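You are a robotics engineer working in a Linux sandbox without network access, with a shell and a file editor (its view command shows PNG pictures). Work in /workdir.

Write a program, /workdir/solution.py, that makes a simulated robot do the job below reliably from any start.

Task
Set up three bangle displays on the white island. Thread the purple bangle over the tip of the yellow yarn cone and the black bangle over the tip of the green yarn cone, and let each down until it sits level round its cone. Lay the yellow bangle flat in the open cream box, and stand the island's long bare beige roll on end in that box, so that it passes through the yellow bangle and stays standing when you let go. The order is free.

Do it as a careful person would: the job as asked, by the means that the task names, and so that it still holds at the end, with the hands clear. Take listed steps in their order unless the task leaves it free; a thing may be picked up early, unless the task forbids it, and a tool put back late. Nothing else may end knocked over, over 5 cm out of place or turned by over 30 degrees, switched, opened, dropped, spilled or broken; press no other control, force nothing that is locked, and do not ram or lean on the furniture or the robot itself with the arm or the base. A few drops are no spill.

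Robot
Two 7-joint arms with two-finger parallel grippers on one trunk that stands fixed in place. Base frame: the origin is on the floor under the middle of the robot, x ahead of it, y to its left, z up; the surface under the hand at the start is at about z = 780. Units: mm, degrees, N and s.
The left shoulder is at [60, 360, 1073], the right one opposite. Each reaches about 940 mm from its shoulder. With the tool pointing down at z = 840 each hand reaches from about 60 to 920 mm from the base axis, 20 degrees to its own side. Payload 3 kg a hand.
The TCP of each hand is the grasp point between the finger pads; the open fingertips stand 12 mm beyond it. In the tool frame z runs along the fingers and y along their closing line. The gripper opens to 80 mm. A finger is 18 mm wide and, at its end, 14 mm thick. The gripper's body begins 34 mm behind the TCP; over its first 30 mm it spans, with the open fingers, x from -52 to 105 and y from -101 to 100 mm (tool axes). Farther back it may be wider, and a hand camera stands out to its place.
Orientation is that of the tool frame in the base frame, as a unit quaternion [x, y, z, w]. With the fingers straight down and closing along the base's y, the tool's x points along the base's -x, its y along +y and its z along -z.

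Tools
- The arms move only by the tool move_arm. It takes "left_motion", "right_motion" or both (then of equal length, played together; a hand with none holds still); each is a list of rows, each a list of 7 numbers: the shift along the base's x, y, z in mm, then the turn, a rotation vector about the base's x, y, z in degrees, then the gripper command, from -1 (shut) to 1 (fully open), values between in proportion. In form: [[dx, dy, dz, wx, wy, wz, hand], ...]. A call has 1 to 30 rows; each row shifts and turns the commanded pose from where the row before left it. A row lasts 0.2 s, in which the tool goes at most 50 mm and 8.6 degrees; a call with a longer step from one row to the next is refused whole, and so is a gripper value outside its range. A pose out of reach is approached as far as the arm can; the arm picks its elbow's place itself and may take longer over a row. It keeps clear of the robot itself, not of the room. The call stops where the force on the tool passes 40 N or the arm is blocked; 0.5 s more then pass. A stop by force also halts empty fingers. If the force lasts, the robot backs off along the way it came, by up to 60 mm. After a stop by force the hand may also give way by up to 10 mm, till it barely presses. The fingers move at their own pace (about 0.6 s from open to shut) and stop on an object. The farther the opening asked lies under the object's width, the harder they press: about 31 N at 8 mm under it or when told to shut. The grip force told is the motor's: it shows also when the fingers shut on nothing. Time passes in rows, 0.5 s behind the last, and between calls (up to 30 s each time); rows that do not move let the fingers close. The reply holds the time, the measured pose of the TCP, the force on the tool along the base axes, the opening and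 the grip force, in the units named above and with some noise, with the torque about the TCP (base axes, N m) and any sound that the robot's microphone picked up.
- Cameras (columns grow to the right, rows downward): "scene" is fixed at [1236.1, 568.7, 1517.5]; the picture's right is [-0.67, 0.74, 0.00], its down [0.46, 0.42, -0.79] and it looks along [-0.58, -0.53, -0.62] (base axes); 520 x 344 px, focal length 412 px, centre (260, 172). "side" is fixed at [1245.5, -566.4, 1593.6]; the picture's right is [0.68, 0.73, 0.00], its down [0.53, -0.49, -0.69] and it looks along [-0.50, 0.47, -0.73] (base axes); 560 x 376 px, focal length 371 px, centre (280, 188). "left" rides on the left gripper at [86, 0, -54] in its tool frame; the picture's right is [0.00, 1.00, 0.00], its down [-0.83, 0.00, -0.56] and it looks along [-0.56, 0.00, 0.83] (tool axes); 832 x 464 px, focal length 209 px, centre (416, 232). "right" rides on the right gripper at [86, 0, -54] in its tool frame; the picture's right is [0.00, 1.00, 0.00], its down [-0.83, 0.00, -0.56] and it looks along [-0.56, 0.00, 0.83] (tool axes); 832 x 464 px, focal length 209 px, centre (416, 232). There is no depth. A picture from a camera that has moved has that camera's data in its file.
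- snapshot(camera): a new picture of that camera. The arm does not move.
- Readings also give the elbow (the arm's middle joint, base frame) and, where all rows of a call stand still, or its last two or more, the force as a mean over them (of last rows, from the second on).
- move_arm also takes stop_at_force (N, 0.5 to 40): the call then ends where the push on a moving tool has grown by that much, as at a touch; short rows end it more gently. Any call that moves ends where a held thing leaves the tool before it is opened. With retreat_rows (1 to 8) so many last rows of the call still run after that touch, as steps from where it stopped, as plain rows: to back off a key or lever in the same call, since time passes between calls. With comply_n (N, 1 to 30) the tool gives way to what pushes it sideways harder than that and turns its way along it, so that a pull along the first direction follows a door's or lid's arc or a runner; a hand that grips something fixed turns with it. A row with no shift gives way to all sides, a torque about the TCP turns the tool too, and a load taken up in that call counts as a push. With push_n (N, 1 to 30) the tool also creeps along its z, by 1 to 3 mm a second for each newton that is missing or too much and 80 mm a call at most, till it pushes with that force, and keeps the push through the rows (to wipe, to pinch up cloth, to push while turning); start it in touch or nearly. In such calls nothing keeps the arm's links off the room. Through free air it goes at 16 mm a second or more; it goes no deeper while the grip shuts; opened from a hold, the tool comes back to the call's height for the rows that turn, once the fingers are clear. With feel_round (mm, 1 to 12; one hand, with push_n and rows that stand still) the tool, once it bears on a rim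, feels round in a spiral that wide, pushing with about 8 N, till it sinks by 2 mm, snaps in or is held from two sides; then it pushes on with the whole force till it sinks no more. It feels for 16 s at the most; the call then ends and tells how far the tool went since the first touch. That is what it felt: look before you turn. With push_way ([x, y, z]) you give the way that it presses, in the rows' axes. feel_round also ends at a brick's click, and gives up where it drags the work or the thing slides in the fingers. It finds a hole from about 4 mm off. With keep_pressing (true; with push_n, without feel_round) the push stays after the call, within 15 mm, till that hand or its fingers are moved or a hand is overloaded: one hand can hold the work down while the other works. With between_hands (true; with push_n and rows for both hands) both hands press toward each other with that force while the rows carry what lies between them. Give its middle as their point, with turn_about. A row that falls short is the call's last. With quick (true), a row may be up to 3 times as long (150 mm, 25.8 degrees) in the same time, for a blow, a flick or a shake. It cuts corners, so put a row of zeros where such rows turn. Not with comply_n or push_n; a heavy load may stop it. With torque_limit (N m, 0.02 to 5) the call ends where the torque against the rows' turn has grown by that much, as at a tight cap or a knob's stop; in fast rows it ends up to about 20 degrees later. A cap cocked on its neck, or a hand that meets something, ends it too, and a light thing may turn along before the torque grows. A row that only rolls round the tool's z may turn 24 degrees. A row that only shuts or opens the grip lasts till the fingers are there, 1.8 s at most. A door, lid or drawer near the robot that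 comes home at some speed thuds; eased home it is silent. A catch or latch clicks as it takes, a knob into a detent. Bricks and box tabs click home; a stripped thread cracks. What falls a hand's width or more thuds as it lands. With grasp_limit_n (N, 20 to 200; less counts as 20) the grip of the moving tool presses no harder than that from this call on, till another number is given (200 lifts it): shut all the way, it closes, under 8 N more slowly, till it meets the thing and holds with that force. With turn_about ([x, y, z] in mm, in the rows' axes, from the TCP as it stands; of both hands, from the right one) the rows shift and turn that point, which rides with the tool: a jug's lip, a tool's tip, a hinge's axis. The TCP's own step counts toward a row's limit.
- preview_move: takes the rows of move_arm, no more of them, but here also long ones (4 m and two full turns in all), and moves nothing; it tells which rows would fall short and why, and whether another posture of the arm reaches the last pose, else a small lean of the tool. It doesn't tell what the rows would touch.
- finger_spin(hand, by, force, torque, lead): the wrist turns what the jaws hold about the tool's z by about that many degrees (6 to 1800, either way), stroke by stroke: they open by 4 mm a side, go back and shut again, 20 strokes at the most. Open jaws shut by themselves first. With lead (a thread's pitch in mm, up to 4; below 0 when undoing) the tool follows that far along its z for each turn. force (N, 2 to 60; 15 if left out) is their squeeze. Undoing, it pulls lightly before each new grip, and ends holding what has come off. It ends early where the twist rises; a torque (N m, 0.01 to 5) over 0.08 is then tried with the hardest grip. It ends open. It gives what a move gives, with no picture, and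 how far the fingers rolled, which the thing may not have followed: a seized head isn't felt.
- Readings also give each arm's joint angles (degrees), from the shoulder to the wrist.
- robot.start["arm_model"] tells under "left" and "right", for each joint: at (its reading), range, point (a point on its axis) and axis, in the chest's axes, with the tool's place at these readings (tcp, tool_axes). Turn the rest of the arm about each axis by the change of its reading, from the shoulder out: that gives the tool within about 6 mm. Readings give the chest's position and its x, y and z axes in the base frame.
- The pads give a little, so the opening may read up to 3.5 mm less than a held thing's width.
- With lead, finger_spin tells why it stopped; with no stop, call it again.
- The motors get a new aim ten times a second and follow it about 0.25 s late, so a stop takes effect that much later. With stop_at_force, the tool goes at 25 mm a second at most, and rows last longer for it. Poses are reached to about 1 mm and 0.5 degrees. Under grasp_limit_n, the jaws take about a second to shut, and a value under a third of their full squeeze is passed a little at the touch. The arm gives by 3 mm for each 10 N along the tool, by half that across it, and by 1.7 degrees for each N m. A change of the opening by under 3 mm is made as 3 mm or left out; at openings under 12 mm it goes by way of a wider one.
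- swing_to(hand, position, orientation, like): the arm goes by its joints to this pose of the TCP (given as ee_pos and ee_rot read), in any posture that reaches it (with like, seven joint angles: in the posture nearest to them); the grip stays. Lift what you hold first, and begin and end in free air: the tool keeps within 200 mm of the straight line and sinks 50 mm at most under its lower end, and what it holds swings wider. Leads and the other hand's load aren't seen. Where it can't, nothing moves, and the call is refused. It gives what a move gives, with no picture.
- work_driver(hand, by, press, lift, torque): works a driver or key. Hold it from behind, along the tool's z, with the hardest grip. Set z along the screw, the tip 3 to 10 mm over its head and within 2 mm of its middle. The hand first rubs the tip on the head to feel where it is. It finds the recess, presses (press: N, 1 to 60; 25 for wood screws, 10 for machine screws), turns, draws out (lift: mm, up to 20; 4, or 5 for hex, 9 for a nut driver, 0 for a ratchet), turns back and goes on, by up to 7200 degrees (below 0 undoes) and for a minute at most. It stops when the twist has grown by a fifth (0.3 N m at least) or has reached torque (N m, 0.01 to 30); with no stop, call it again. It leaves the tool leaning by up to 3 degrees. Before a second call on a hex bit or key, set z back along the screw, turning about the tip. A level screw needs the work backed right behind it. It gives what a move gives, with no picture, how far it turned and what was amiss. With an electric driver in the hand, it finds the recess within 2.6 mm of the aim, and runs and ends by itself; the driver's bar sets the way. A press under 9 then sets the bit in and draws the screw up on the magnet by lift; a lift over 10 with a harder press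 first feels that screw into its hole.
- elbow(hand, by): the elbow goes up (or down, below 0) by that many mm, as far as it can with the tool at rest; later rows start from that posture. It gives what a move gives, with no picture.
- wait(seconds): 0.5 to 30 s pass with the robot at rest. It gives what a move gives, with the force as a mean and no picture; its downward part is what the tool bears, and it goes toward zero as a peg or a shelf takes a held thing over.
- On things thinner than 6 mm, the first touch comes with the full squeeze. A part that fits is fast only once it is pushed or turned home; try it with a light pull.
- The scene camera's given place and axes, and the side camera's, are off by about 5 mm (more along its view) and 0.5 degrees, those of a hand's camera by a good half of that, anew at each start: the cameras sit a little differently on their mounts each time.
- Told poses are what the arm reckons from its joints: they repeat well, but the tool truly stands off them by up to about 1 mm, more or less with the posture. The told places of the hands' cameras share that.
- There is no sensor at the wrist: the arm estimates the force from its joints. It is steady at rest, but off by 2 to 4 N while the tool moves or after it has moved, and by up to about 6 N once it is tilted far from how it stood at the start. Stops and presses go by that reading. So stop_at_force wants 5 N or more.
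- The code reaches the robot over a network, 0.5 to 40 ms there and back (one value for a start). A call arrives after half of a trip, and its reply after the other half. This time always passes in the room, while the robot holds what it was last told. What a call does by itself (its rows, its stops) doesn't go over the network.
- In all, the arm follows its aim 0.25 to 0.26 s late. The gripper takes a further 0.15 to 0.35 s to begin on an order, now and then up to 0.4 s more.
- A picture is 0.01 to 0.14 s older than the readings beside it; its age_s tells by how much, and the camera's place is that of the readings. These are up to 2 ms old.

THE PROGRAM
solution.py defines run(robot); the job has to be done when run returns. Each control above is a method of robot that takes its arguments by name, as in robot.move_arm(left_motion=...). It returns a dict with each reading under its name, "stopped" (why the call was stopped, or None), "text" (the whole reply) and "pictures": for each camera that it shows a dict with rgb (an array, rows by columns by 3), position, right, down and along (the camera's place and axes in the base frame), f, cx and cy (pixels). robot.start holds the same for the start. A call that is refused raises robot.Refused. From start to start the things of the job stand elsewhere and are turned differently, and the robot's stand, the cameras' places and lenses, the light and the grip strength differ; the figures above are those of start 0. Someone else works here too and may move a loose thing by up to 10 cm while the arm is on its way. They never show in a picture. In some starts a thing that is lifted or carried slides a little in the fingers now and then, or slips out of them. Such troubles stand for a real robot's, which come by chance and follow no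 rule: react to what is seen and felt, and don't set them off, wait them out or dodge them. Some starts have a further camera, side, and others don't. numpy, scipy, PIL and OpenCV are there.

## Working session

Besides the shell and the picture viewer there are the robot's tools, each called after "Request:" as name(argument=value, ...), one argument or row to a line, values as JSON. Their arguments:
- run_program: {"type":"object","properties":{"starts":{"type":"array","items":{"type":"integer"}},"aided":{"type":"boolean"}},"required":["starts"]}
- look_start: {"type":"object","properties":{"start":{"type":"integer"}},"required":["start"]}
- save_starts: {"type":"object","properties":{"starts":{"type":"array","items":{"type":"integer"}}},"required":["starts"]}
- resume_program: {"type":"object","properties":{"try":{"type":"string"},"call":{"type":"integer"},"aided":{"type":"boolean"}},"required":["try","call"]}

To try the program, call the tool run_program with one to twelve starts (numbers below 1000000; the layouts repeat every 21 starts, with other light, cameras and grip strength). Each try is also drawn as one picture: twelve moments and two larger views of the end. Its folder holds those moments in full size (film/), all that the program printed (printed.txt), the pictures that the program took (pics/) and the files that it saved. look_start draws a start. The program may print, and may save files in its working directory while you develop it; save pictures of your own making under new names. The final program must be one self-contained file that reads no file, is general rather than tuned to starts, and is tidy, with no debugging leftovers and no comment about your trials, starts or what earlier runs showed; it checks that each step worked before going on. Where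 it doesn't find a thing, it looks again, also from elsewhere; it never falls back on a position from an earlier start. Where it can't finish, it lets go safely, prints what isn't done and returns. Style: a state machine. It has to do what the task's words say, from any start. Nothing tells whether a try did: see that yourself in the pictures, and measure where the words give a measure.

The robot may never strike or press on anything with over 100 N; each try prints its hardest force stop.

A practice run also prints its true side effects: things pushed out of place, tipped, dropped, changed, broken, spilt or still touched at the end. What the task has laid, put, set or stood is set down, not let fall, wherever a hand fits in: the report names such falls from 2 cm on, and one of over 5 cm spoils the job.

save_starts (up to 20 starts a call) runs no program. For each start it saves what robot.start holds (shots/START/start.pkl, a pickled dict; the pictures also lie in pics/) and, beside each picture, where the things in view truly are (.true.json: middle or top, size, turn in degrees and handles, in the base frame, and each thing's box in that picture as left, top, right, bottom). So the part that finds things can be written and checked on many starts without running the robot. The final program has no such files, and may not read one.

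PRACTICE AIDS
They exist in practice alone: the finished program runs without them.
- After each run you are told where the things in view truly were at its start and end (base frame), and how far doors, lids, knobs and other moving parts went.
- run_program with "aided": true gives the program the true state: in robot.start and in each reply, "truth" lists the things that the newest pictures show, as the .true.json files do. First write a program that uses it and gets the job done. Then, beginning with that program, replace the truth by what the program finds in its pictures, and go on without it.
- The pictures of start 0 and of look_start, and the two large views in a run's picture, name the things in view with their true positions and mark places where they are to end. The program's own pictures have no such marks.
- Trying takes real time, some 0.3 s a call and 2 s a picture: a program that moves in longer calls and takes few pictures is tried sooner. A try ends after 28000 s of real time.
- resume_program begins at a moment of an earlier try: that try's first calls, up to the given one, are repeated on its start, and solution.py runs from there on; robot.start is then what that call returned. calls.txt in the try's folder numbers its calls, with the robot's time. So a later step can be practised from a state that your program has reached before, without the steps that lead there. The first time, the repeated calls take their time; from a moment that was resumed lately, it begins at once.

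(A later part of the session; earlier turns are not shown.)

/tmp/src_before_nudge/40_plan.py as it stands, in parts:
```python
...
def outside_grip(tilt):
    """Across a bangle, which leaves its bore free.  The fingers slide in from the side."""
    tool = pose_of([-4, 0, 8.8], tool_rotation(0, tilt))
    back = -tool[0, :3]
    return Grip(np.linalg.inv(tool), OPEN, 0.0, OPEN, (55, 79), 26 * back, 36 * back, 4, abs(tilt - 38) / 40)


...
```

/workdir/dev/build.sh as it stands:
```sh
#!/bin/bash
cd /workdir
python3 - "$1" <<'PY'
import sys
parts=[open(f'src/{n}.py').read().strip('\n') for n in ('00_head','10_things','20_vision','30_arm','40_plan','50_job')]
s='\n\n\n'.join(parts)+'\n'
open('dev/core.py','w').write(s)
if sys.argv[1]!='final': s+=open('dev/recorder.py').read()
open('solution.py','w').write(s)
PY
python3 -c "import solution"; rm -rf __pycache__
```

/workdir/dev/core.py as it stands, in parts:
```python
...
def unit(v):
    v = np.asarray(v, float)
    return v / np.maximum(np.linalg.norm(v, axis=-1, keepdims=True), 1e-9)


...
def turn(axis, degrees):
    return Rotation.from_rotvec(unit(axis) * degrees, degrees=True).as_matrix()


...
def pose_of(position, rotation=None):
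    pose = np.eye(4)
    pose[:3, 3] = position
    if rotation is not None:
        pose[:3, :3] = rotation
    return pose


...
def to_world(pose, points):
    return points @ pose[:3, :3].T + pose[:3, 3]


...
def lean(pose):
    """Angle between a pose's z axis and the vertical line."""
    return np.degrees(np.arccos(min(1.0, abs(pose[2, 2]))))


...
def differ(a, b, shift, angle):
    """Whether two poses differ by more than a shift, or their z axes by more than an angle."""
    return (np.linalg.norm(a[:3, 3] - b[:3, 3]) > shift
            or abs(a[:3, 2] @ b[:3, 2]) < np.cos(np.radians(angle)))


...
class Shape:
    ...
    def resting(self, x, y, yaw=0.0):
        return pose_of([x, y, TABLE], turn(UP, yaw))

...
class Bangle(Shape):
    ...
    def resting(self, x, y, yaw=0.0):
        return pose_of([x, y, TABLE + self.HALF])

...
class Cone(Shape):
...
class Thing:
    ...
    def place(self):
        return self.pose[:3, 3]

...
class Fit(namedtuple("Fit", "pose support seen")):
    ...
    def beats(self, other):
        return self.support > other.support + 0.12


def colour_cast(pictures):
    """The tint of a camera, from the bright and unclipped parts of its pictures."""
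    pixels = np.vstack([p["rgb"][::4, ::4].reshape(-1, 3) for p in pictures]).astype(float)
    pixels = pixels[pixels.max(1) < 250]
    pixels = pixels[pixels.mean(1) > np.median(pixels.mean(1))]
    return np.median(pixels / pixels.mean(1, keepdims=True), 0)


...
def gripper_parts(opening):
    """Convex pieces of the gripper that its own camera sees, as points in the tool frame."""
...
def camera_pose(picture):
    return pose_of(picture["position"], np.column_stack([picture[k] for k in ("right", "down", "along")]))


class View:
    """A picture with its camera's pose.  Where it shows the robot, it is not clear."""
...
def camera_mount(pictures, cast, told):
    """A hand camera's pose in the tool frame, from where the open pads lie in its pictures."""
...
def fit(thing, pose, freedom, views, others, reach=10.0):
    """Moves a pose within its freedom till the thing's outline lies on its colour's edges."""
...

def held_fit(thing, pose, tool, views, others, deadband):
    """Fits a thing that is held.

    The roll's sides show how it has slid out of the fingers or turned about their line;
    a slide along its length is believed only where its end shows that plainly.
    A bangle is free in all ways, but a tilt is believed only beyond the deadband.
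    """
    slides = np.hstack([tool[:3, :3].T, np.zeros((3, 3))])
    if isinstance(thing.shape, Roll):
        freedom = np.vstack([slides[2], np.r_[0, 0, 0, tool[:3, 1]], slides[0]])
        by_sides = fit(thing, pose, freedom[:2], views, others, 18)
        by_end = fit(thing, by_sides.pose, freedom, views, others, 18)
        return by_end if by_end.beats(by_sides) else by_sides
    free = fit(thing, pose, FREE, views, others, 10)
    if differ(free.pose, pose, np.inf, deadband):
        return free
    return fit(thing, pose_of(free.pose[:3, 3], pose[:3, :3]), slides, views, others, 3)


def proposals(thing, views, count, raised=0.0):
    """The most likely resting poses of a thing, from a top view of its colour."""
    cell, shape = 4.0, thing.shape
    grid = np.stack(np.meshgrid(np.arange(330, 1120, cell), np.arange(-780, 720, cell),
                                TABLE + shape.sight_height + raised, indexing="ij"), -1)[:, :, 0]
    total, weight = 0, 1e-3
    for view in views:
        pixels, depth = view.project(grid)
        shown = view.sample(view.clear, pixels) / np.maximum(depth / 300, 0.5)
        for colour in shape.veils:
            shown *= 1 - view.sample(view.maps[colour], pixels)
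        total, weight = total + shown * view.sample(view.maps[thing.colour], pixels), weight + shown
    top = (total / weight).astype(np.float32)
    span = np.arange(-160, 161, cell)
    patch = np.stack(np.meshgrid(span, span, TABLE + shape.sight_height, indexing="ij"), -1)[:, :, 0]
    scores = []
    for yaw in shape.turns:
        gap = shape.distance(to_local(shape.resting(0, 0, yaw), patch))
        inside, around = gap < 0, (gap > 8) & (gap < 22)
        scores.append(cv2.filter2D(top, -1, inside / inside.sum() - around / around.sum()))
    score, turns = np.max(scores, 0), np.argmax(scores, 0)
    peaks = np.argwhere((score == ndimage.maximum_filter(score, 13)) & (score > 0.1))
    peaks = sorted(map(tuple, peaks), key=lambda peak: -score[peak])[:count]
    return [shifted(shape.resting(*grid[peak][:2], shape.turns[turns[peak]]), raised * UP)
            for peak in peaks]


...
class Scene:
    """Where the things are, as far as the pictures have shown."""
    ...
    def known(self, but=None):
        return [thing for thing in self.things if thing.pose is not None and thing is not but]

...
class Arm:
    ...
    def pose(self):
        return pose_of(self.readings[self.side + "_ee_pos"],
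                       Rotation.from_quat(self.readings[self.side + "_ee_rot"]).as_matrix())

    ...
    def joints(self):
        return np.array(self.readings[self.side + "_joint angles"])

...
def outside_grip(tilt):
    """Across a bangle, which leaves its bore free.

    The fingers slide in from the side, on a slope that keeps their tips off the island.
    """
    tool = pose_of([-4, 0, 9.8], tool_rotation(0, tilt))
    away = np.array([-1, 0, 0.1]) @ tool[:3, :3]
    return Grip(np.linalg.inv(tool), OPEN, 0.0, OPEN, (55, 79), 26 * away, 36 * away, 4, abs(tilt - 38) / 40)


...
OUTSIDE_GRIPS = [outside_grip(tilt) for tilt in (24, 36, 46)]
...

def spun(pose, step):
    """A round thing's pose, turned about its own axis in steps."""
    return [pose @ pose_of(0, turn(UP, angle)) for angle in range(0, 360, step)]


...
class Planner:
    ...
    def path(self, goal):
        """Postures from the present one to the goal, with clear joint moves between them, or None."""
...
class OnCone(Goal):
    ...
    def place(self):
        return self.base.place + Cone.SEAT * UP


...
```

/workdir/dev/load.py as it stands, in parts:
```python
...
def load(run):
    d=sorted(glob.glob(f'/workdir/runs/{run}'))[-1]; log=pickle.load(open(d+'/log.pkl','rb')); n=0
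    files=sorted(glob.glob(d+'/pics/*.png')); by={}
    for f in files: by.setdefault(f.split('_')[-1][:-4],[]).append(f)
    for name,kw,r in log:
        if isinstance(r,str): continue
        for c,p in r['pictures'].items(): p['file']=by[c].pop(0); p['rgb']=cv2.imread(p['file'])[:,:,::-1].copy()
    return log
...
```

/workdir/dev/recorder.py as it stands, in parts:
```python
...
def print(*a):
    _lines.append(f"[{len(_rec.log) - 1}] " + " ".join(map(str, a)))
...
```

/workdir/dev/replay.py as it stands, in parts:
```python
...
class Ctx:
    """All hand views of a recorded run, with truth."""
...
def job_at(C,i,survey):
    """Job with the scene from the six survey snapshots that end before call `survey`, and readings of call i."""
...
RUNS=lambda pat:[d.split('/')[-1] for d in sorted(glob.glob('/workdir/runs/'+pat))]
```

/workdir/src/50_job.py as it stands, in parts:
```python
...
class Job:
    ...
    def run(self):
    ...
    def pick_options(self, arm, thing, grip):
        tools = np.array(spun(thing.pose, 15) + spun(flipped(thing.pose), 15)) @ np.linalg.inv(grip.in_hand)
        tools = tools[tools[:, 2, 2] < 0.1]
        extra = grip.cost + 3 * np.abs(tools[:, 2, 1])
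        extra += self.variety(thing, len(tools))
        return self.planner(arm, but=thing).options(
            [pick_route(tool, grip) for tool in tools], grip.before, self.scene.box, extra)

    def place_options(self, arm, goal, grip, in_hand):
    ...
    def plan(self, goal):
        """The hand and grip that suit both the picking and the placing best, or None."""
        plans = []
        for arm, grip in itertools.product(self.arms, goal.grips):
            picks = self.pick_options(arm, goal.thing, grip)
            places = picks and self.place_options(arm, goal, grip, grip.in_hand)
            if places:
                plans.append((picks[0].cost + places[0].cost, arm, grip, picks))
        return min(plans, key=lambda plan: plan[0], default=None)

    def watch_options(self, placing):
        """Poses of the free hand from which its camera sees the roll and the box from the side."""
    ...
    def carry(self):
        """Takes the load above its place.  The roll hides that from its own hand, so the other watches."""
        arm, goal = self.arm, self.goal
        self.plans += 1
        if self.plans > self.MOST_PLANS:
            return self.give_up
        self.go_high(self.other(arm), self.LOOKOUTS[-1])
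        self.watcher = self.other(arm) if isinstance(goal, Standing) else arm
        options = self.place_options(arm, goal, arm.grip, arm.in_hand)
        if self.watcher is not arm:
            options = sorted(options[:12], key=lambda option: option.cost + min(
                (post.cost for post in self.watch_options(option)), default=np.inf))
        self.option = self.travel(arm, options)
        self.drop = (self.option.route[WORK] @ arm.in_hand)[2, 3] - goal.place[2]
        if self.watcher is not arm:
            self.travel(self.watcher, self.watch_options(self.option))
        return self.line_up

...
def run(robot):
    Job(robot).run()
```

```bash
cd /workdir && cat > dev/tilts2.py <<'EOF'
import sys; sys.path[:0]=['/workdir','/workdir/dev']
import numpy as np,pickle,json,cv2,core as S
from multiprocessing import Pool
np.set_printoptions(suppress=True,precision=1,linewidth=200)
cases=[c for c in pickle.load(open('/tmp/held_cases.pkl','rb')) if 'bangle' in c['name']]
def pic(n):
    p=json.load(open(f'runs/031_start351/pics/{n}_right.json')); p['rgb']=cv2.imread(f'runs/031_start351/pics/{n}_right.png')[:,:,::-1].copy(); return p
told=S.pose_of([86,0,-54],np.column_stack([[0,1,0],S.unit([-.83,0,-.56]),S.unit([-.56,0,.83])]))
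P=[pic(n) for n in('023','028','031')]; cast=S.colour_cast(P); mount=S.camera_mount(P,cast,told)
for n in ('110','123','135'):
    p=pic(n); tool=S.camera_pose(p)@np.linalg.inv(told); g=tool@S.OUTSIDE_GRIPS[2].in_hand
    cases.append(dict(tag='351:'+n,name='black bangle',pose=g,shot=(p,tool,77),cast=cast,mount=mount,poses={'green cone':S.Cone().resting(918,-315)},tilt=S.lean(g),centre=g[:3,3],state='lower'))
def variants(t,pose,tool,V,others,db):
    slides=np.hstack([tool[:3,:3].T,np.zeros((3,3))]); pitch=np.r_[0,0,0,tool[:3,1]]
    slid=S.fit(t,pose,slides,V,others,10)
    pit=S.fit(t,slid.pose,np.vstack([slides,pitch]),V,others,10)
    pit4=S.fit(t,slid.pose,np.vstack([slides,pitch]),V,others,3)
    d=lambda f:S.differ(f.pose,pose,np.inf,db)
    return [S.held_fit(t,pose,tool,V,others,db), pit if d(pit) else slid, pit4 if d(pit4) else slid, pit if d(pit) and pit.support>slid.support+.05 else slid, pit if pit.beats(slid) else slid]
def one(c):
    p,tool,w=c['shot']; sc=S.Scene(); by={t.name:t for t in sc.things}; by['cream roll']=sc.roll; by['cream box']=sc.box
    for n,q in c['poses'].items(): by[n].pose=q
    t=by[c['name']]; V=[S.View(p,c['cast'],tool@c['mount'],np.zeros((0,4)),[S.to_world(tool,x) for x in S.gripper_parts(w)])]
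    out=[]
    for off in (0,10,-10,18,-18):
        g=S.pose_of(c['pose'][:3,3],S.turn(tool[:3,1],off)@c['pose'][:3,:3]); t.pose=g
        out.append([(abs(S.lean(f.pose)-c['tilt']),np.linalg.norm((f.pose[:3,3]-c['centre'])[:2]),f.sound) for f in variants(t,g,tool,V,sc.known(but=t),10 if t.colour=='gold' else 4)])
    return out
if __name__=='__main__':
    r=np.array(Pool(8).map(one,cases),float); gold=np.array(['yellow' in c['name'] for c in cases])
    for nm,m in (('outside',~gold),('inside',gold)):
        print(nm,m.sum())
        for k,off in enumerate((0,10,-10,18,-18)):
            print(' off',off,' | '.join(f'{r[m,k,v,0].mean():4.1f}/{r[m,k,v,0].max():4.1f} >8:{(r[m,k,v,0]>8).sum():3d} xy{r[m,k,v,1].max():.1f} un{int((1-r[m,k,v,2]).sum())}' for v in range(r.shape[2])))
    print(r[-3:,0,:,0])
EOF
nproc; time dev/py dev/tilts2.py
```

```text
2
outside 365
 off 0  0.7/11.9 >8:  3 xy31.3 un1 |  0.5/ 6.5 >8:  0 xy31.3 un1 |  0.5/ 6.0 >8:  0 xy31.3 un1 |  0.5/ 6.0 >8:  0 xy31.3 un1 |  0.5/ 6.0 >8:  0 xy31.3 un1
 off 10  1.8/11.9 >8:  5 xy31.3 un1 |  1.5/10.0 >8:  4 xy31.3 un1 |  1.6/10.2 >8:  6 xy31.3 un1 |  9.4/10.5 >8:331 xy31.3 un1 |  9.5/10.5 >8:333 xy31.3 un1
 off -10 12.3/30.6 >8:275 xy31.3 un1 | 12.6/23.3 >8:283 xy31.3 un1 | 12.6/20.0 >8:284 xy31.3 un1 |  9.4/10.5 >8:325 xy31.3 un1 |  9.5/10.5 >8:331 xy31.3 un1
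 off 18  1.9/18.0 >8:  4 xy39.1 un1 |  1.7/18.0 >8:  4 xy39.4 un1 |  1.8/18.0 >8:  7 xy39.4 un1 | 13.3/18.5 >8:266 xy39.4 un1 | 16.0/18.5 >8:326 xy39.4 un1
 off -18 16.0/36.6 >8:315 xy31.3 un1 | 16.7/38.8 >8:324 xy31.3 un1 | 16.7/38.7 >8:326 xy31.3 un1 | 16.9/18.5 >8:347 xy31.3 un1 | 17.2/18.5 >8:356 xy31.3 un1
inside 219
 off 0  1.5/12.7 >8: 18 xy6.8 un1 |  1.5/14.1 >8: 16 xy6.6 un0 |  1.0/12.0 >8:  7 xy6.6 un0 |  1.0/14.1 >8:  7 xy6.6 un0 |  0.9/14.1 >8:  3 xy6.6 un0
 off 10  9.2/10.4 >8:186 xy9.7 un0 |  9.1/10.4 >8:185 xy9.9 un4 |  9.2/10.4 >8:187 xy9.9 un4 |  9.2/10.4 >8:186 xy9.9 un4 |  5.1/10.4 >8: 82 xy9.7 un0
 off -10  3.6/12.7 >8: 26 xy15.7 un0 |  3.5/12.0 >8: 25 xy9.8 un0 |  3.4/12.0 >8: 25 xy9.9 un0 |  4.7/15.8 >8: 59 xy9.9 un0 |  6.0/15.8 >8: 96 xy9.9 un0
 off 18  4.3/18.4 >8: 25 xy16.0 un7 |  4.5/18.4 >8: 29 xy16.5 un2 |  6.0/18.4 >8: 46 xy16.5 un8 |  4.7/18.4 >8: 31 xy16.5 un2 |  4.3/18.2 >8: 35 xy6.8 un0
 off -18  3.3/18.0 >8: 18 xy13.3 un0 |  3.1/18.0 >8: 16 xy5.6 un0 |  3.9/18.2 >8: 22 xy5.4 un6 |  4.8/23.8 >8: 36 xy13.6 un0 |  8.1/23.8 >8: 86 xy13.6 un0
[[11.9  0.   0.   0.   0. ]
 [ 8.3  0.   0.   0.   0. ]
 [ 9.9  0.   0.   0.   0. ]]
real	2m27.377s
user	4m45.231s
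sys	0m1.569s
```

```bash
cd /workdir && cp -r src dev/src_v2 && cp dev/core.py dev/core_v2.py && python3 - <<'EOF'
def sub(p, old, new):
    s=open(p).read(); assert s.count(old)==1, old; open(p,'w').write(s.replace(old,new))
s=open('src/20_vision.py').read()
old=s[s.index('def held_fit('):s.index('def proposals(')]
sub('src/20_vision.py', old, '''def held_fit(thing, pose, tool, views, others, deadband):
    """Fits a thing that is held, which may have slid in the fingers or pivoted about their line.

    The roll's sides show most of that; a slide along its length is believed only where its
    end shows it plainly.  A bangle's tilt is believed only beyond the deadband.
    """
    slides, pivot = np.hstack([tool[:3, :3].T, np.zeros((3, 3))]), np.r_[0, 0, 0, tool[:3, 1]]
    if isinstance(thing.shape, Roll):
        freedom = np.vstack([slides[2], pivot, slides[0]])
        by_sides = fit(thing, pose, freedom[:2], views, others, 18)
        by_end = fit(thing, by_sides.pose, freedom, views, others, 18)
        return by_end if by_end.beats(by_sides) else by_sides
    slid = fit(thing, pose, slides, views, others, 10)
    tilted = fit(thing, slid.pose, np.vstack([slides, pivot]), views, others, 3)
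    return tilted if differ(tilted.pose, pose, np.inf, deadband) else slid


''')
sub('src/40_plan.py','pose_of([-4, 0, 9.8]','pose_of([-4, 0, 8.8]')
sub('src/40_plan.py','np.array([-1, 0, 0.1])','np.array([-1, 0, 0.25])')
sub('src/40_plan.py','''def spun(pose, step):''','''def carried_to(places, joints):
    """The options for setting a load down, with the cost of swinging it there from a posture."""
    swings = np.abs([place.joints[0] for place in places] - joints).max(1) if places else []
    return sorted((place._replace(cost=place.cost + swing / 100) for place, swing in zip(places, swings)),
                  key=by_cost)


def spun(pose, step):''')
EOF
grep -n "FREE" src/*.py; sed -n '/^def job_at/,/^def scene_at/p' dev/replay.py | head -3
```

```text
src/20_vision.py:6:FREE = np.eye(6)                        # freedoms of a fit: rows of (shift, turn)
src/20_vision.py:7:SLIDE = FREE[[0, 1, 5]]
src/20_vision.py:409:            odd = self.best_fit(thing, poses, FREE, views, around, within)
def job_at(C,i,survey):
    """Job with the scene from the six survey snapshots that end before call `survey`, and readings of call i."""
    class R: start=C.rd0
```

```bash
cd /workdir && python3 - <<'EOF'
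def sub(p, old, new):
    s=open(p).read(); assert s.count(old)==1, old; open(p,'w').write(s.replace(old,new))
s=open('src/40_plan.py').read()
old=s[s.index('def carried_to('):s.index('def spun(')]
sub('src/40_plan.py', old, '''def reranked(options, further_cost):
    """The options with a further cost added to each, the cheapest first."""
    return sorted((option._replace(cost=option.cost + further_cost(option)) for option in options),
                  key=lambda option: option.cost)


def least_cost(options):
    return options[0].cost if options else np.inf


def carried_to(places, joints):
    """The options for setting a load down, ranked so that it is not swung far from a posture."""
    return reranked(places, lambda place: np.abs(place.joints[0] - joints).max() / 100)


''')
sub('src/50_job.py','''                plans.append((picks[0].cost + places[0].cost, arm, grip, picks))
''','''                picks = reranked(picks, lambda pick: least_cost(carried_to(places, pick.joints[-1])))
                plans.append((least_cost(picks), arm, grip, picks))
''')
sub('src/50_job.py','''        options = self.place_options(arm, goal, arm.grip, arm.in_hand)
        if self.watcher is not arm:
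            options = sorted(options[:12], key=lambda option: option.cost + min(
                (post.cost for post in self.watch_options(option)), default=np.inf))
''','''        options = carried_to(self.place_options(arm, goal, arm.grip, arm.in_hand), arm.joints)
        if self.watcher is not arm:
            options = reranked(options[:12], lambda option: least_cost(self.watch_options(option)))
''')
EOF
dev/build.sh; cat > dev/plans.py <<'EOF'
from replay import *
import replay
from multiprocessing import Pool
def one(run):
    C=Ctx(run); J=job_at(C,28,28); out=[]
    for goal in J.goals:
        if isinstance(goal,S.Standing):
            y=J.goals[2]; y.thing.pose=S.pose_of(y.place)
        row=[]
        for new in (False,True):
            t0=time.process_time(); plans=[]; J.random=np.random.default_rng(0)
            for arm,grip in S.itertools.product(J.arms,goal.grips):
                picks=J.pick_options(arm,goal.thing,grip); places=picks and J.place_options(arm,goal,grip,grip.in_hand)
                if not places: continue
                if new:
                    own={id(p.joints):p.cost for p in picks+places}
                    pick=S.reranked(picks,lambda p:S.least_cost(S.carried_to(places,p.joints[-1])))[0]; place=S.carried_to(places,pick.joints[-1])[0]
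                    plans.append((pick.cost,own[id(pick.joints)]+own[id(place.joints)],np.abs(pick.joints[-1]-place.joints[0]).max()))
                else: plans.append((picks[0].cost+places[0].cost,)*2+(np.abs(picks[0].joints[-1]-places[0].joints[0]).max(),))
            row.append(min(plans)[1:] if plans else (0,0))
        out.append(f'{row[0][0]:.1f}/{row[0][1]:3.0f}>{row[1][0]:.1f}/{row[1][1]:3.0f}')
    return run[-3:]+'  '+'   '.join(out)+f'  {time.process_time()-t0:.1f}s'
if __name__=='__main__': print('\n'.join(Pool(2).map(one,RUNS('016_*')[2:]+RUNS('029_*')[1:])))
EOF
time dev/py dev/plans.py
```

```text
303  3.6/ 45>3.6/ 25   3.5/ 19>3.5/ 16   4.0/ 90>4.0/ 84   1.2/144>1.3/ 94  5.6s
304  3.7/118>3.9/ 13   3.6/ 72>3.9/ 30   3.7/ 63>3.8/ 15   1.0/209>1.1/186  5.9s
305  3.8/143>4.0/ 20   3.8/ 65>3.8/ 54   5.0/175>5.5/ 78   2.2/ 78>2.2/ 78  4.5s
306  3.6/ 42>3.6/ 42   4.9/ 14>4.9/ 14   3.9/ 99>3.9/ 60   1.1/102>1.1/ 90  4.3s
307  4.0/131>4.1/ 21   5.8/152>6.1/ 28   3.6/ 62>3.6/ 62   1.0/135>1.2/116  5.1s
308  3.1/ 33>3.1/ 33   3.7/124>3.9/ 38   3.9/136>3.9/ 79   1.0/103>1.0/103  5.3s
309  3.4/ 43>3.5/ 29   0.0/  0>0.0/  0   3.6/ 63>3.6/ 63   1.5/115>1.5/115  5.9s
310  3.6/159>4.0/ 69   3.5/ 39>3.6/ 29   3.6/ 50>3.6/ 50   1.1/100>1.1/100  6.7s
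311  3.5/ 24>3.5/ 15   4.0/ 21>4.1/ 18   4.4/ 22>4.5/ 12   1.6/ 99>1.6/ 99  4.0s
312  3.8/ 80>3.9/ 68   3.8/ 34>3.8/ 34   3.7/ 58>3.7/ 58   1.2/137>1.2/119  5.7s
334  3.5/ 37>3.5/ 34   3.7/123>4.0/ 43   3.7/ 73>3.7/ 73   1.2/213>1.2/ 86  6.0s
335  3.0/ 28>3.1/ 26   3.7/130>3.9/ 26   3.8/ 87>3.8/ 87   0.9/100>0.9/100  3.4s
336  3.6/ 30>3.6/ 30   0.0/  0>0.0/  0   3.7/ 66>3.7/ 66   1.0/ 90>1.0/ 90  4.8s
337  3.7/ 22>3.7/ 22   5.2/ 63>5.3/ 47   3.7/ 15>3.7/ 15   1.3/138>1.3/119  5.1s
338  3.6/ 57>3.6/ 55   3.7/125>3.9/ 11   3.7/ 45>3.9/ 10   1.2/112>1.2/112  5.3s
339  3.6/ 24>3.6/ 24   3.7/126>3.8/ 34   3.9/ 72>3.9/ 42   1.5/106>1.5/106  5.8s
340  3.6/ 51>3.6/ 45   3.6/ 25>3.6/ 25   3.3/ 36>3.3/ 36   2.4/101>2.4/101  6.1s
341  3.7/ 33>3.7/ 19   3.8/143>4.3/ 44   3.8/ 69>3.8/ 69   1.5/ 94>1.5/ 86  6.4s
342  3.4/ 32>3.4/ 24   3.7/ 33>3.7/ 33   3.8/ 44>3.8/ 44   1.0/104>1.3/ 75  6.4s
343  3.9/ 71>4.3/ 17   3.7/128>4.1/ 43   5.9/116>5.9/ 83   1.8/135>1.8/135  5.9s
344  4.0/ 52>4.1/ 14   3.8/ 46>3.8/ 46   3.8/ 55>3.9/ 48   1.3/127>1.3/127  6.2s
real	7m8.323s
user	12m23.744s
sys	0m17.319s
```

Request:
run_program(
  starts=[357,358,359,360,361,362,363,372,374,375],
)

```text
start 357: the program ran to its end; ended at 470 s after 317 calls; force stops 0; side effects: none; picture: runs/033_start357/film.png
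truly, at the start (base frame, mm): bangle middle [768.0, 373.0, 788.0], turned -121.0 degrees; yarn cone middle [837.0, 61.0, 847.0], turned -102.0 degrees; bangle middle [821.0, -458.0, 788.0], turned 64.0 degrees; yarn cone middle [778.0, -323.0, 847.0], turned 38.0 degrees; bangle middle [518.0, -50.0, 788.0], turned 95.0 degrees; small gift box middle [804.0, -147.0, 802.0], turned 91.0 degrees; bracelet roll middle [637.0, -35.0, 801.0], turned 107.0 degrees; bangle middle [615.0, -400.0, 788.0], turned -90.0 degrees
truly, at the end (base frame, mm): bangle middle [836.0, 60.0, 879.0], turned -155.0 degrees; yarn cone middle [836.0, 60.0, 847.0], turned -103.0 degrees; bangle middle [778.0, -323.0, 877.0], turned 21.0 degrees; yarn cone middle [778.0, -323.0, 847.0], turned 38.0 degrees; bangle middle [803.0, -147.0, 792.0], turned 81.0 degrees; small gift box middle [804.0, -147.0, 802.0], turned 91.0 degrees; bracelet roll middle [800.0, -151.0, 919.0], turned -143.0 degrees; snap press lever middle [888.0, -590.0, 1100.0], turned to -0.0 degrees (shut 0.0, open 48.0)
truly, parts that move: snap press lever turns from 0 (shut) to 48 (open) degrees: -0 at the start, -0 to -0 on the way, -0 at the end; snap press ram slides from 0 (shut) to 40 (open) mm: -0 at the start, -0 to -0 on the way, -0 at the end; island bracelet drawer slides from 0 (shut) to 336 (open) mm: 0 at the start, 0 to 0 on the way, 0 at the end; island shell drawer slides from 0 (shut) to 336 (open) mm: 0 at the start, 0 to 0 on the way, 0 at the end; hat stretcher crank turns from 0 (shut) to 360 (open) degrees: 0 at the start, 0 to 0 on the way, 0 at the end; hat stretcher block slides from -22 (shut) to 0 (open) mm: 0 at the start, 0 to 0 on the way, 0 at the end; island ribbon drawer slides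 from 0 (shut) to 336 (open) mm: 0 at the start, 0 to 0 on the way, 0 at the end
[43] Setback: the purple bangle is not in the left hand.
[228] Setback: the black bangle is not in the right hand.

start 358: the program ran to its end; ended at 280 s after 198 calls; force stops 0; side effects: none; picture: runs/033_start358/film.png
truly, at the start (base frame, mm): bangle middle [879.0, 341.0, 788.0], turned 30.0 degrees; yarn cone middle [859.0, -2.0, 847.0], turned 136.0 degrees; bangle middle [914.0, -408.0, 788.0], turned 104.0 degrees; yarn cone middle [711.0, -244.0, 847.0], turned 115.0 degrees; bangle middle [789.0, 135.0, 788.0], turned -108.0 degrees; small gift box middle [717.0, -43.0, 802.0], turned -21.0 degrees; bracelet roll middle [519.0, -148.0, 801.0], turned 65.0 degrees; bangle middle [628.0, -400.0, 788.0], turned -90.0 degrees
truly, at the end (base frame, mm): bangle middle [859.0, -2.0, 878.0], turned -5.0 degrees; yarn cone middle [859.0, -2.0, 847.0], turned 135.0 degrees; bangle middle [711.0, -244.0, 876.0], turned 85.0 degrees; yarn cone middle [711.0, -244.0, 847.0], turned 115.0 degrees; bangle middle [719.0, -42.0, 792.0], turned -106.0 degrees; small gift box middle [717.0, -43.0, 802.0], turned -21.0 degrees; bracelet roll middle [717.0, -42.0, 919.0], turned 173.0 degrees; snap press lever middle [888.0, -590.0, 1100.0], turned to -0.0 degrees (shut 0.0, open 48.0)
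truly, parts that move: snap press lever turns from 0 (shut) to 48 (open) degrees: -0 at the start, -0 to -0 on the way, -0 at the end; snap press ram slides from 0 (shut) to 40 (open) mm: -0 at the start, -0 to -0 on the way, -0 at the end; island bracelet drawer slides from 0 (shut) to 336 (open) mm: 0 at the start, 0 to 0 on the way, 0 at the end; hat stretcher crank turns from 0 (shut) to 360 (open) degrees: 0 at the start, 0 to 0 on the way, 0 at the end; island shell drawer slides from 0 (shut) to 336 (open) mm: 0 at the start, 0 to 0 on the way, 0 at the end; hat stretcher nut slides from -1 (shut) to 26 (open) mm: 0 at the start, 0 to 0 on the way, 0 at the end; hat stretcher block slides from -22 (shut) to 0 (open) mm: 0 at the start, 0 to 0 on the way, 0 at the end

start 359: the program ran to its end; ended at 299 s after 197 calls; force stops 0; side effects: none; picture: runs/033_start359/film.png
truly, at the start (base frame, mm): bangle middle [644.0, 268.0, 788.0], turned -34.0 degrees; yarn cone middle [915.0, 216.0, 847.0], turned 154.0 degrees; bangle middle [748.0, -354.0, 788.0], turned -119.0 degrees; yarn cone middle [742.0, -197.0, 847.0], turned -148.0 degrees; bangle middle [696.0, 90.0, 788.0], turned -139.0 degrees; small gift box middle [635.0, -55.0, 802.0], turned -90.0 degrees; bracelet roll middle [517.0, -141.0, 801.0], turned -102.0 degrees; bangle middle [538.0, -400.0, 788.0], turned -90.0 degrees
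truly, at the end (base frame, mm): bangle middle [915.0, 216.0, 877.0], turned -83.0 degrees; yarn cone middle [915.0, 216.0, 847.0], turned 154.0 degrees; bangle middle [742.0, -197.0, 876.0], turned -104.0 degrees; yarn cone middle [742.0, -197.0, 847.0], turned -148.0 degrees; bangle middle [637.0, -55.0, 792.0], turned -141.0 degrees; small gift box middle [635.0, -55.0, 802.0], turned -90.0 degrees; bracelet roll middle [638.0, -58.0, 919.0], turned 132.0 degrees; snap press lever middle [888.0, -590.0, 1100.0], turned to -0.0 degrees (shut 0.0, open 48.0)
truly, parts that move: snap press lever turns from 0 (shut) to 48 (open) degrees: -0 at the start, -0 to -0 on the way, -0 at the end; snap press ram slides from 0 (shut) to 40 (open) mm: -0 at the start, -0 to -0 on the way, -0 at the end; island bracelet drawer slides from 0 (shut) to 336 (open) mm: 0 at the start, 0 to 0 on the way, 0 at the end; island shell drawer slides from 0 (shut) to 336 (open) mm: 0 at the start, 0 to 0 on the way, 0 at the end; hat stretcher crank turns from 0 (shut) to 360 (open) degrees: 0 at the start, 0 to 0 on the way, 0 at the end; island ribbon drawer slides from 0 (shut) to 336 (open) mm: 0 at the start, 0 to 0 on the way, 0 at the end; hat stretcher block slides from -22 (shut) to 0 (open) mm: 0 at the start, 0 to 0 on the way, 0 at the end

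start 360: the program ran to its end; ended at 294 s after 199 calls; force stops 0; side effects: none; picture: runs/033_start360/film.png
truly, at the start (base frame, mm): bangle middle [680.0, 394.0, 788.0], turned -95.0 degrees; yarn cone middle [668.0, 95.0, 847.0], turned -178.0 degrees; bangle middle [608.0, -545.0, 788.0], turned -75.0 degrees; yarn cone middle [759.0, -84.0, 847.0], turned -48.0 degrees; bangle middle [731.0, 207.0, 788.0], turned 23.0 degrees; small gift box middle [781.0, 43.0, 802.0], turned 95.0 degrees; bracelet roll middle [509.0, -100.0, 801.0], turned -90.0 degrees; bangle middle [529.0, -400.0, 788.0], turned -90.0 degrees; island shell drawer middle [616.0, -55.0, 653.0], slid to 0.0 (shut 0.0, open 336.0)
truly, at the end (base frame, mm): bangle middle [668.0, 95.0, 878.0], turned -127.0 degrees; yarn cone middle [668.0, 95.0, 847.0], turned -178.0 degrees; bangle middle [759.0, -84.0, 876.0], turned -17.0 degrees; yarn cone middle [759.0, -84.0, 847.0], turned -48.0 degrees; bangle middle [780.0, 42.0, 792.0], turned 51.0 degrees; small gift box middle [781.0, 43.0, 802.0], turned 95.0 degrees; bracelet roll middle [781.0, 38.0, 919.0], turned 49.0 degrees; snap press lever middle [888.0, -590.0, 1100.0], turned to -0.0 degrees (shut 0.0, open 48.0)
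truly, parts that move: island shell drawer slides from 0 (shut) to 336 (open) mm: 0 at the start, 0 to 0 on the way, 0 at the end; snap press lever turns from 0 (shut) to 48 (open) degrees: -0 at the start, -0 to -0 on the way, -0 at the end; snap press ram slides from 0 (shut) to 40 (open) mm: -0 at the start, -0 to -0 on the way, -0 at the end; island bracelet drawer slides from 0 (shut) to 336 (open) mm: 0 at the start, 0 to 0 on the way, 0 at the end; island ribbon drawer slides from 0 (shut) to 336 (open) mm: 0 at the start, 0 to 0 on the way, 0 at the end; hat stretcher crank turns from 0 (shut) to 360 (open) degrees: 0 at the start, 0 to 0 on the way, 0 at the end

start 361: the program ran to its end; ended at 298 s after 197 calls; force stops 0; side effects: none; picture: runs/033_start361/film.png
truly, at the start (base frame, mm): bangle middle [668.0, 462.0, 788.0], turned 159.0 degrees; yarn cone middle [833.0, 14.0, 847.0], turned 22.0 degrees; bangle middle [858.0, -336.0, 788.0], turned 24.0 degrees; yarn cone middle [662.0, -153.0, 847.0], turned 44.0 degrees; bangle middle [645.0, 147.0, 788.0], turned -40.0 degrees; small gift box middle [692.0, -15.0, 802.0], turned 104.0 degrees; bracelet roll middle [550.0, -50.0, 801.0], turned -90.0 degrees; bangle middle [570.0, -350.0, 788.0], turned -90.0 degrees
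truly, at the end (base frame, mm): bangle middle [833.0, 14.0, 878.0], turned 88.0 degrees; yarn cone middle [833.0, 14.0, 847.0], turned 22.0 degrees; bangle middle [662.0, -153.0, 878.0], turned 9.0 degrees; yarn cone middle [662.0, -153.0, 847.0], turned 43.0 degrees; bangle middle [692.0, -15.0, 792.0], turned -41.0 degrees; small gift box middle [692.0, -15.0, 802.0], turned 104.0 degrees; bracelet roll middle [693.0, -21.0, 919.0], turned 118.0 degrees
truly, parts that move: snap press lever turns from 0 (shut) to 48 (open) degrees: -0 at the start, -0 to -0 on the way, -0 at the end; snap press ram slides from 0 (shut) to 40 (open) mm: -0 at the start, -0 to -0 on the way, -0 at the end; island bracelet drawer slides from 0 (shut) to 336 (open) mm: 0 at the start, 0 to 0 on the way, 0 at the end; island shell drawer slides from 0 (shut) to 336 (open) mm: 0 at the start, 0 to 0 on the way, 0 at the end; hat stretcher crank turns from 0 (shut) to 360 (open) degrees: 0 at the start, 0 to 0 on the way, 0 at the end; island ribbon drawer slides from 0 (shut) to 336 (open) mm: 0 at the start, 0 to 0 on the way, 0 at the end; hat stretcher block slides from -22 (shut) to 0 (open) mm: 0 at the start, 0 to 0 on the way, 0 at the end

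start 362: the program ran to its end; ended at 278 s after 195 calls; force stops 0; side effects: none; picture: runs/033_start362/film.png
truly, at the start (base frame, mm): bangle middle [804.0, 259.0, 788.0], turned -73.0 degrees; yarn cone middle [788.0, -8.0, 847.0], turned 179.0 degrees; bangle middle [735.0, -445.0, 788.0], turned 41.0 degrees; yarn cone middle [856.0, -113.0, 847.0], turned 84.0 degrees; bangle middle [506.0, 290.0, 788.0], turned -115.0 degrees; small gift box middle [660.0, -66.0, 802.0], turned 11.0 degrees; bracelet roll middle [507.0, -56.0, 801.0], turned -75.0 degrees; bangle middle [580.0, -359.0, 788.0], turned -90.0 degrees; snap press lever middle [888.0, -590.0, 1100.0], turned to -0.0 degrees (shut 0.0, open 48.0); leather tab middle [730.0, -570.0, 782.0], turned -84.0 degrees; snap press ram middle [890.0, -590.0, 925.0], slid to -0.0 (shut 0.0, open 40.0); leather tab middle [775.0, -570.0, 782.0], turned -90.0 degrees
truly, at the end (base frame, mm): bangle middle [788.0, -8.0, 877.0], turned -103.0 degrees; yarn cone middle [788.0, -8.0, 847.0], turned 180.0 degrees; bangle middle [856.0, -113.0, 876.0], turned 99.0 degrees; yarn cone middle [856.0, -113.0, 847.0], turned 84.0 degrees; bangle middle [660.0, -66.0, 792.0], turned -144.0 degrees; small gift box middle [660.0, -66.0, 802.0], turned 11.0 degrees; bracelet roll middle [660.0, -68.0, 919.0], turned 101.0 degrees; snap press lever middle [888.0, -590.0, 1100.0], turned to -0.0 degrees (shut 0.0, open 48.0)
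truly, parts that move: snap press lever turns from 0 (shut) to 48 (open) degrees: -0 at the start, -0 to -0 on the way, -0 at the end; snap press ram slides from 0 (shut) to 40 (open) mm: -0 at the start, -0 to -0 on the way, -0 at the end; island bracelet drawer slides from 0 (shut) to 336 (open) mm: 0 at the start, 0 to 0 on the way, 0 at the end; island shell drawer slides from 0 (shut) to 336 (open) mm: 0 at the start, 0 to 0 on the way, 0 at the end; hat stretcher crank turns from 0 (shut) to 360 (open) degrees: 0 at the start, 0 to 0 on the way, 0 at the end; island ribbon drawer slides from 0 (shut) to 336 (open) mm: 0 at the start, 0 to 0 on the way, 0 at the end; hat stretcher nut slides from -1 (shut) to 26 (open) mm: 0 at the start, 0 to 0 on the way, 0 at the end; hat stretcher block slides from -22 (shut) to 0 (open) mm: 0 at the start, 0 to 0 on the way, 0 at the end

start 363: the program ran to its end; ended at 288 s after 195 calls; force stops 0; side effects: none; picture: runs/033_start363/film.png
truly, at the start (base frame, mm): bangle middle [684.0, 309.0, 788.0], turned 151.0 degrees; yarn cone middle [780.0, 194.0, 847.0], turned 87.0 degrees; bangle middle [790.0, -428.0, 788.0], turned 80.0 degrees; yarn cone middle [920.0, -412.0, 847.0], turned -50.0 degrees; bangle middle [654.0, 129.0, 788.0], turned 20.0 degrees; small gift box middle [671.0, -208.0, 802.0], turned -28.0 degrees; bracelet roll middle [573.0, -16.0, 801.0], turned 175.0 degrees; bangle middle [490.0, -400.0, 788.0], turned -90.0 degrees; snap press lever middle [888.0, -590.0, 1100.0], turned to -0.0 degrees (shut 0.0, open 48.0); leather tab middle [730.0, -570.0, 782.0], turned -84.0 degrees; snap press ram middle [890.0, -590.0, 925.0], slid to -0.0 (shut 0.0, open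 40.0); leather tab middle [775.0, -570.0, 782.0], turned -90.0 degrees
truly, at the end (base frame, mm): bangle middle [780.0, 194.0, 877.0], turned 144.0 degrees; yarn cone middle [780.0, 194.0, 847.0], turned 86.0 degrees; bangle middle [920.0, -412.0, 878.0], turned 92.0 degrees; yarn cone middle [920.0, -412.0, 847.0], turned -49.0 degrees; bangle middle [671.0, -210.0, 792.0], turned -9.0 degrees; small gift box middle [671.0, -208.0, 802.0], turned -28.0 degrees; bracelet roll middle [671.0, -207.0, 919.0], turned 65.0 degrees; snap press lever middle [888.0, -590.0, 1100.0], turned to -0.0 degrees (shut 0.0, open 48.0)
truly, parts that move: snap press lever turns from 0 (shut) to 48 (open) degrees: -0 at the start, -0 to -0 on the way, -0 at the end; snap press ram slides from 0 (shut) to 40 (open) mm: -0 at the start, -0 to -0 on the way, -0 at the end; island bracelet drawer slides from 0 (shut) to 336 (open) mm: 0 at the start, 0 to 0 on the way, 0 at the end; island shell drawer slides from 0 (shut) to 336 (open) mm: 0 at the start, 0 to 0 on the way, 0 at the end; hat stretcher crank turns from 0 (shut) to 360 (open) degrees: 0 at the start, 0 to 0 on the way, 0 at the end; island ribbon drawer slides from 0 (shut) to 336 (open) mm: 0 at the start, 0 to 0 on the way, 0 at the end; hat stretcher nut slides from -1 (shut) to 26 (open) mm: 0 at the start, 0 to 0 on the way, 0 at the end; hat stretcher block slides from -22 (shut) to 0 (open) mm: 0 at the start, 0 to 0 on the way, 0 at the end

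start 372: the program ran to its end; ended at 289 s after 199 calls; force stops 0; side effects: none; picture: runs/033_start372/film.png
truly, at the start (base frame, mm): bangle middle [679.0, 195.0, 788.0], turned 108.0 degrees; yarn cone middle [817.0, 254.0, 847.0], turned 82.0 degrees; bangle middle [654.0, -257.0, 788.0], turned -128.0 degrees; yarn cone middle [918.0, -315.0, 847.0], turned -67.0 degrees; bangle middle [644.0, 412.0, 788.0], turned -54.0 degrees; small gift box middle [795.0, 93.0, 802.0], turned -1.0 degrees; bracelet roll middle [446.0, 109.0, 801.0], turned -71.0 degrees; bangle middle [530.0, -297.0, 788.0], turned -90.0 degrees; snap press lever middle [838.0, -440.0, 1100.0], turned to -0.0 degrees (shut 0.0, open 48.0)
truly, at the end (base frame, mm): bangle middle [817.0, 254.0, 878.0], turned 109.0 degrees; yarn cone middle [817.0, 254.0, 847.0], turned 82.0 degrees; bangle middle [918.0, -315.0, 876.0], turned -82.0 degrees; yarn cone middle [918.0, -315.0, 847.0], turned -67.0 degrees; bangle middle [797.0, 95.0, 792.0], turned -53.0 degrees; small gift box middle [795.0, 93.0, 802.0], turned -1.0 degrees; bracelet roll middle [797.0, 96.0, 919.0], turned -95.0 degrees; snap press lever middle [838.0, -440.0, 1100.0], turned to -0.0 degrees (shut 0.0, open 48.0)
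truly, parts that move: snap press lever turns from 0 (shut) to 48 (open) degrees: -0 at the start, -0 to -0 on the way, -0 at the end; snap press ram slides from 0 (shut) to 40 (open) mm: -0 at the start, -0 to -0 on the way, -0 at the end; island shell drawer slides from 0 (shut) to 336 (open) mm: 0 at the start, 0 to 0 on the way, 0 at the end; island bracelet drawer slides from 0 (shut) to 336 (open) mm: 0 at the start, 0 to 0 on the way, 0 at the end; hat stretcher crank turns from 0 (shut) to 360 (open) degrees: 0 at the start, 0 to 0 on the way, 0 at the end; island ribbon drawer slides from 0 (shut) to 336 (open) mm: 0 at the start, 0 to 0 on the way, 0 at the end; hat stretcher block slides from -22 (shut) to 0 (open) mm: 0 at the start, 0 to 0 on the way, 0 at the end; hat stretcher nut slides from -1 (shut) to 26 (open) mm: 0 at the start, 0 to 0 on the way, 0 at the end

start 374: the program ran to its end; ended at 383 s after 277 calls; force stops 0; side effects: none; picture: runs/033_start374/film.png
truly, at the start (base frame, mm): bangle middle [887.0, 384.0, 788.0], turned 130.0 degrees; yarn cone middle [866.0, 197.0, 847.0], turned -12.0 degrees; bangle middle [752.0, -402.0, 788.0], turned -3.0 degrees; yarn cone middle [715.0, -207.0, 847.0], turned -94.0 degrees; bangle middle [735.0, 99.0, 788.0], turned 106.0 degrees; small gift box middle [837.0, -139.0, 802.0], turned -171.0 degrees; bracelet roll middle [607.0, -156.0, 801.0], turned 96.0 degrees; bangle middle [610.0, -350.0, 788.0], turned -90.0 degrees; snap press lever middle [888.0, -540.0, 1100.0], turned to -0.0 degrees (shut 0.0, open 48.0); snap press ram middle [890.0, -540.0, 925.0], slid to -0.0 (shut 0.0, open 40.0); leather tab middle [730.0, -520.0, 782.0], turned -84.0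 degrees; leather tab middle [775.0, -520.0, 782.0], turned -90.0 degrees; hat stretcher crank middle [977.0, -295.0, 812.0], turned to 0.0 degrees (shut 0.0, open 360.0)
truly, at the end (base frame, mm): bangle middle [866.0, 197.0, 876.0], turned 139.0 degrees; yarn cone middle [866.0, 197.0, 847.0], turned -11.0 degrees; bangle middle [715.0, -207.0, 876.0], turned 11.0 degrees; yarn cone middle [715.0, -207.0, 847.0], turned -94.0 degrees; bangle middle [838.0, -139.0, 792.0], turned 76.0 degrees; small gift box middle [837.0, -139.0, 802.0], turned -171.0 degrees; bracelet roll middle [839.0, -137.0, 919.0], turned 153.0 degrees; snap press lever middle [888.0, -540.0, 1100.0], turned to -0.0 degrees (shut 0.0, open 48.0)
truly, parts that move: snap press lever turns from 0 (shut) to 48 (open) degrees: -0 at the start, -0 to -0 on the way, -0 at the end; snap press ram slides from 0 (shut) to 40 (open) mm: -0 at the start, -0 to -0 on the way, -0 at the end; hat stretcher crank turns from 0 (shut) to 360 (open) degrees: 0 at the start, 0 to 0 on the way, 0 at the end; island bracelet drawer slides from 0 (shut) to 336 (open) mm: 0 at the start, 0 to 0 on the way, 0 at the end; island shell drawer slides from 0 (shut) to 336 (open) mm: 0 at the start, 0 to 0 on the way, 0 at the end; island ribbon drawer slides from 0 (shut) to 336 (open) mm: 0 at the start, 0 to 0 on the way, 0 at the end; hat stretcher block slides from -22 (shut) to 0 (open) mm: 0 at the start, 0 to 0 on the way, 0 at the end
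[46] Setback: the purple bangle is not in the left hand.
[85] Setback: the purple bangle is not in the left hand.

start 375: the program ran to its end; ended at 295 s after 204 calls; force stops 0; side effects: none; picture: runs/033_start375/film.png
truly, at the start (base frame, mm): bangle middle [796.0, 176.0, 788.0], turned 180.0 degrees; yarn cone middle [871.0, -40.0, 847.0], turned -165.0 degrees; bangle middle [868.0, -428.0, 788.0], turned 0.0 degrees; yarn cone middle [660.0, -249.0, 847.0], turned -105.0 degrees; bangle middle [634.0, 279.0, 788.0], turned 158.0 degrees; small gift box middle [723.0, -28.0, 802.0], turned 7.0 degrees; bracelet roll middle [497.0, -245.0, 801.0], turned -81.0 degrees; bangle middle [580.0, -444.0, 788.0], turned -90.0 degrees; snap press lever middle [888.0, -590.0, 1100.0], turned to -0.0 degrees (shut 0.0, open 48.0)
truly, at the end (base frame, mm): bangle middle [871.0, -40.0, 876.0], turned 164.0 degrees; yarn cone middle [871.0, -40.0, 847.0], turned -165.0 degrees; bangle middle [661.0, -250.0, 876.0], turned -17.0 degrees; yarn cone middle [661.0, -250.0, 847.0], turned -107.0 degrees; bangle middle [725.0, -27.0, 792.0], turned -172.0 degrees; small gift box middle [723.0, -28.0, 802.0], turned 7.0 degrees; bracelet roll middle [724.0, -27.0, 919.0], turned -123.0 degrees; snap press lever middle [888.0, -590.0, 1100.0], turned to -0.0 degrees (shut 0.0, open 48.0)
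truly, parts that move: snap press lever turns from 0 (shut) to 48 (open) degrees: -0 at the start, -0 to -0 on the way, -0 at the end; snap press ram slides from 0 (shut) to 40 (open) mm: -0 at the start, -0 to -0 on the way, -0 at the end; island bracelet drawer slides from 0 (shut) to 336 (open) mm: 0 at the start, 0 to 0 on the way, 0 at the end; island shell drawer slides from 0 (shut) to 336 (open) mm: 0 at the start, 0 to 0 on the way, 0 at the end; hat stretcher crank turns from 0 (shut) to 360 (open) degrees: 0 at the start, 0 to 0 on the way, 0 at the end; hat stretcher block slides from -22 (shut) to 0 (open) mm: 0 at the start, 0 to 0 on the way, 0 at the end; hat stretcher nut slides from -1 (shut) to 26 (open) mm: 0 at the start, 0 to 0 on the way, 0 at the end
```

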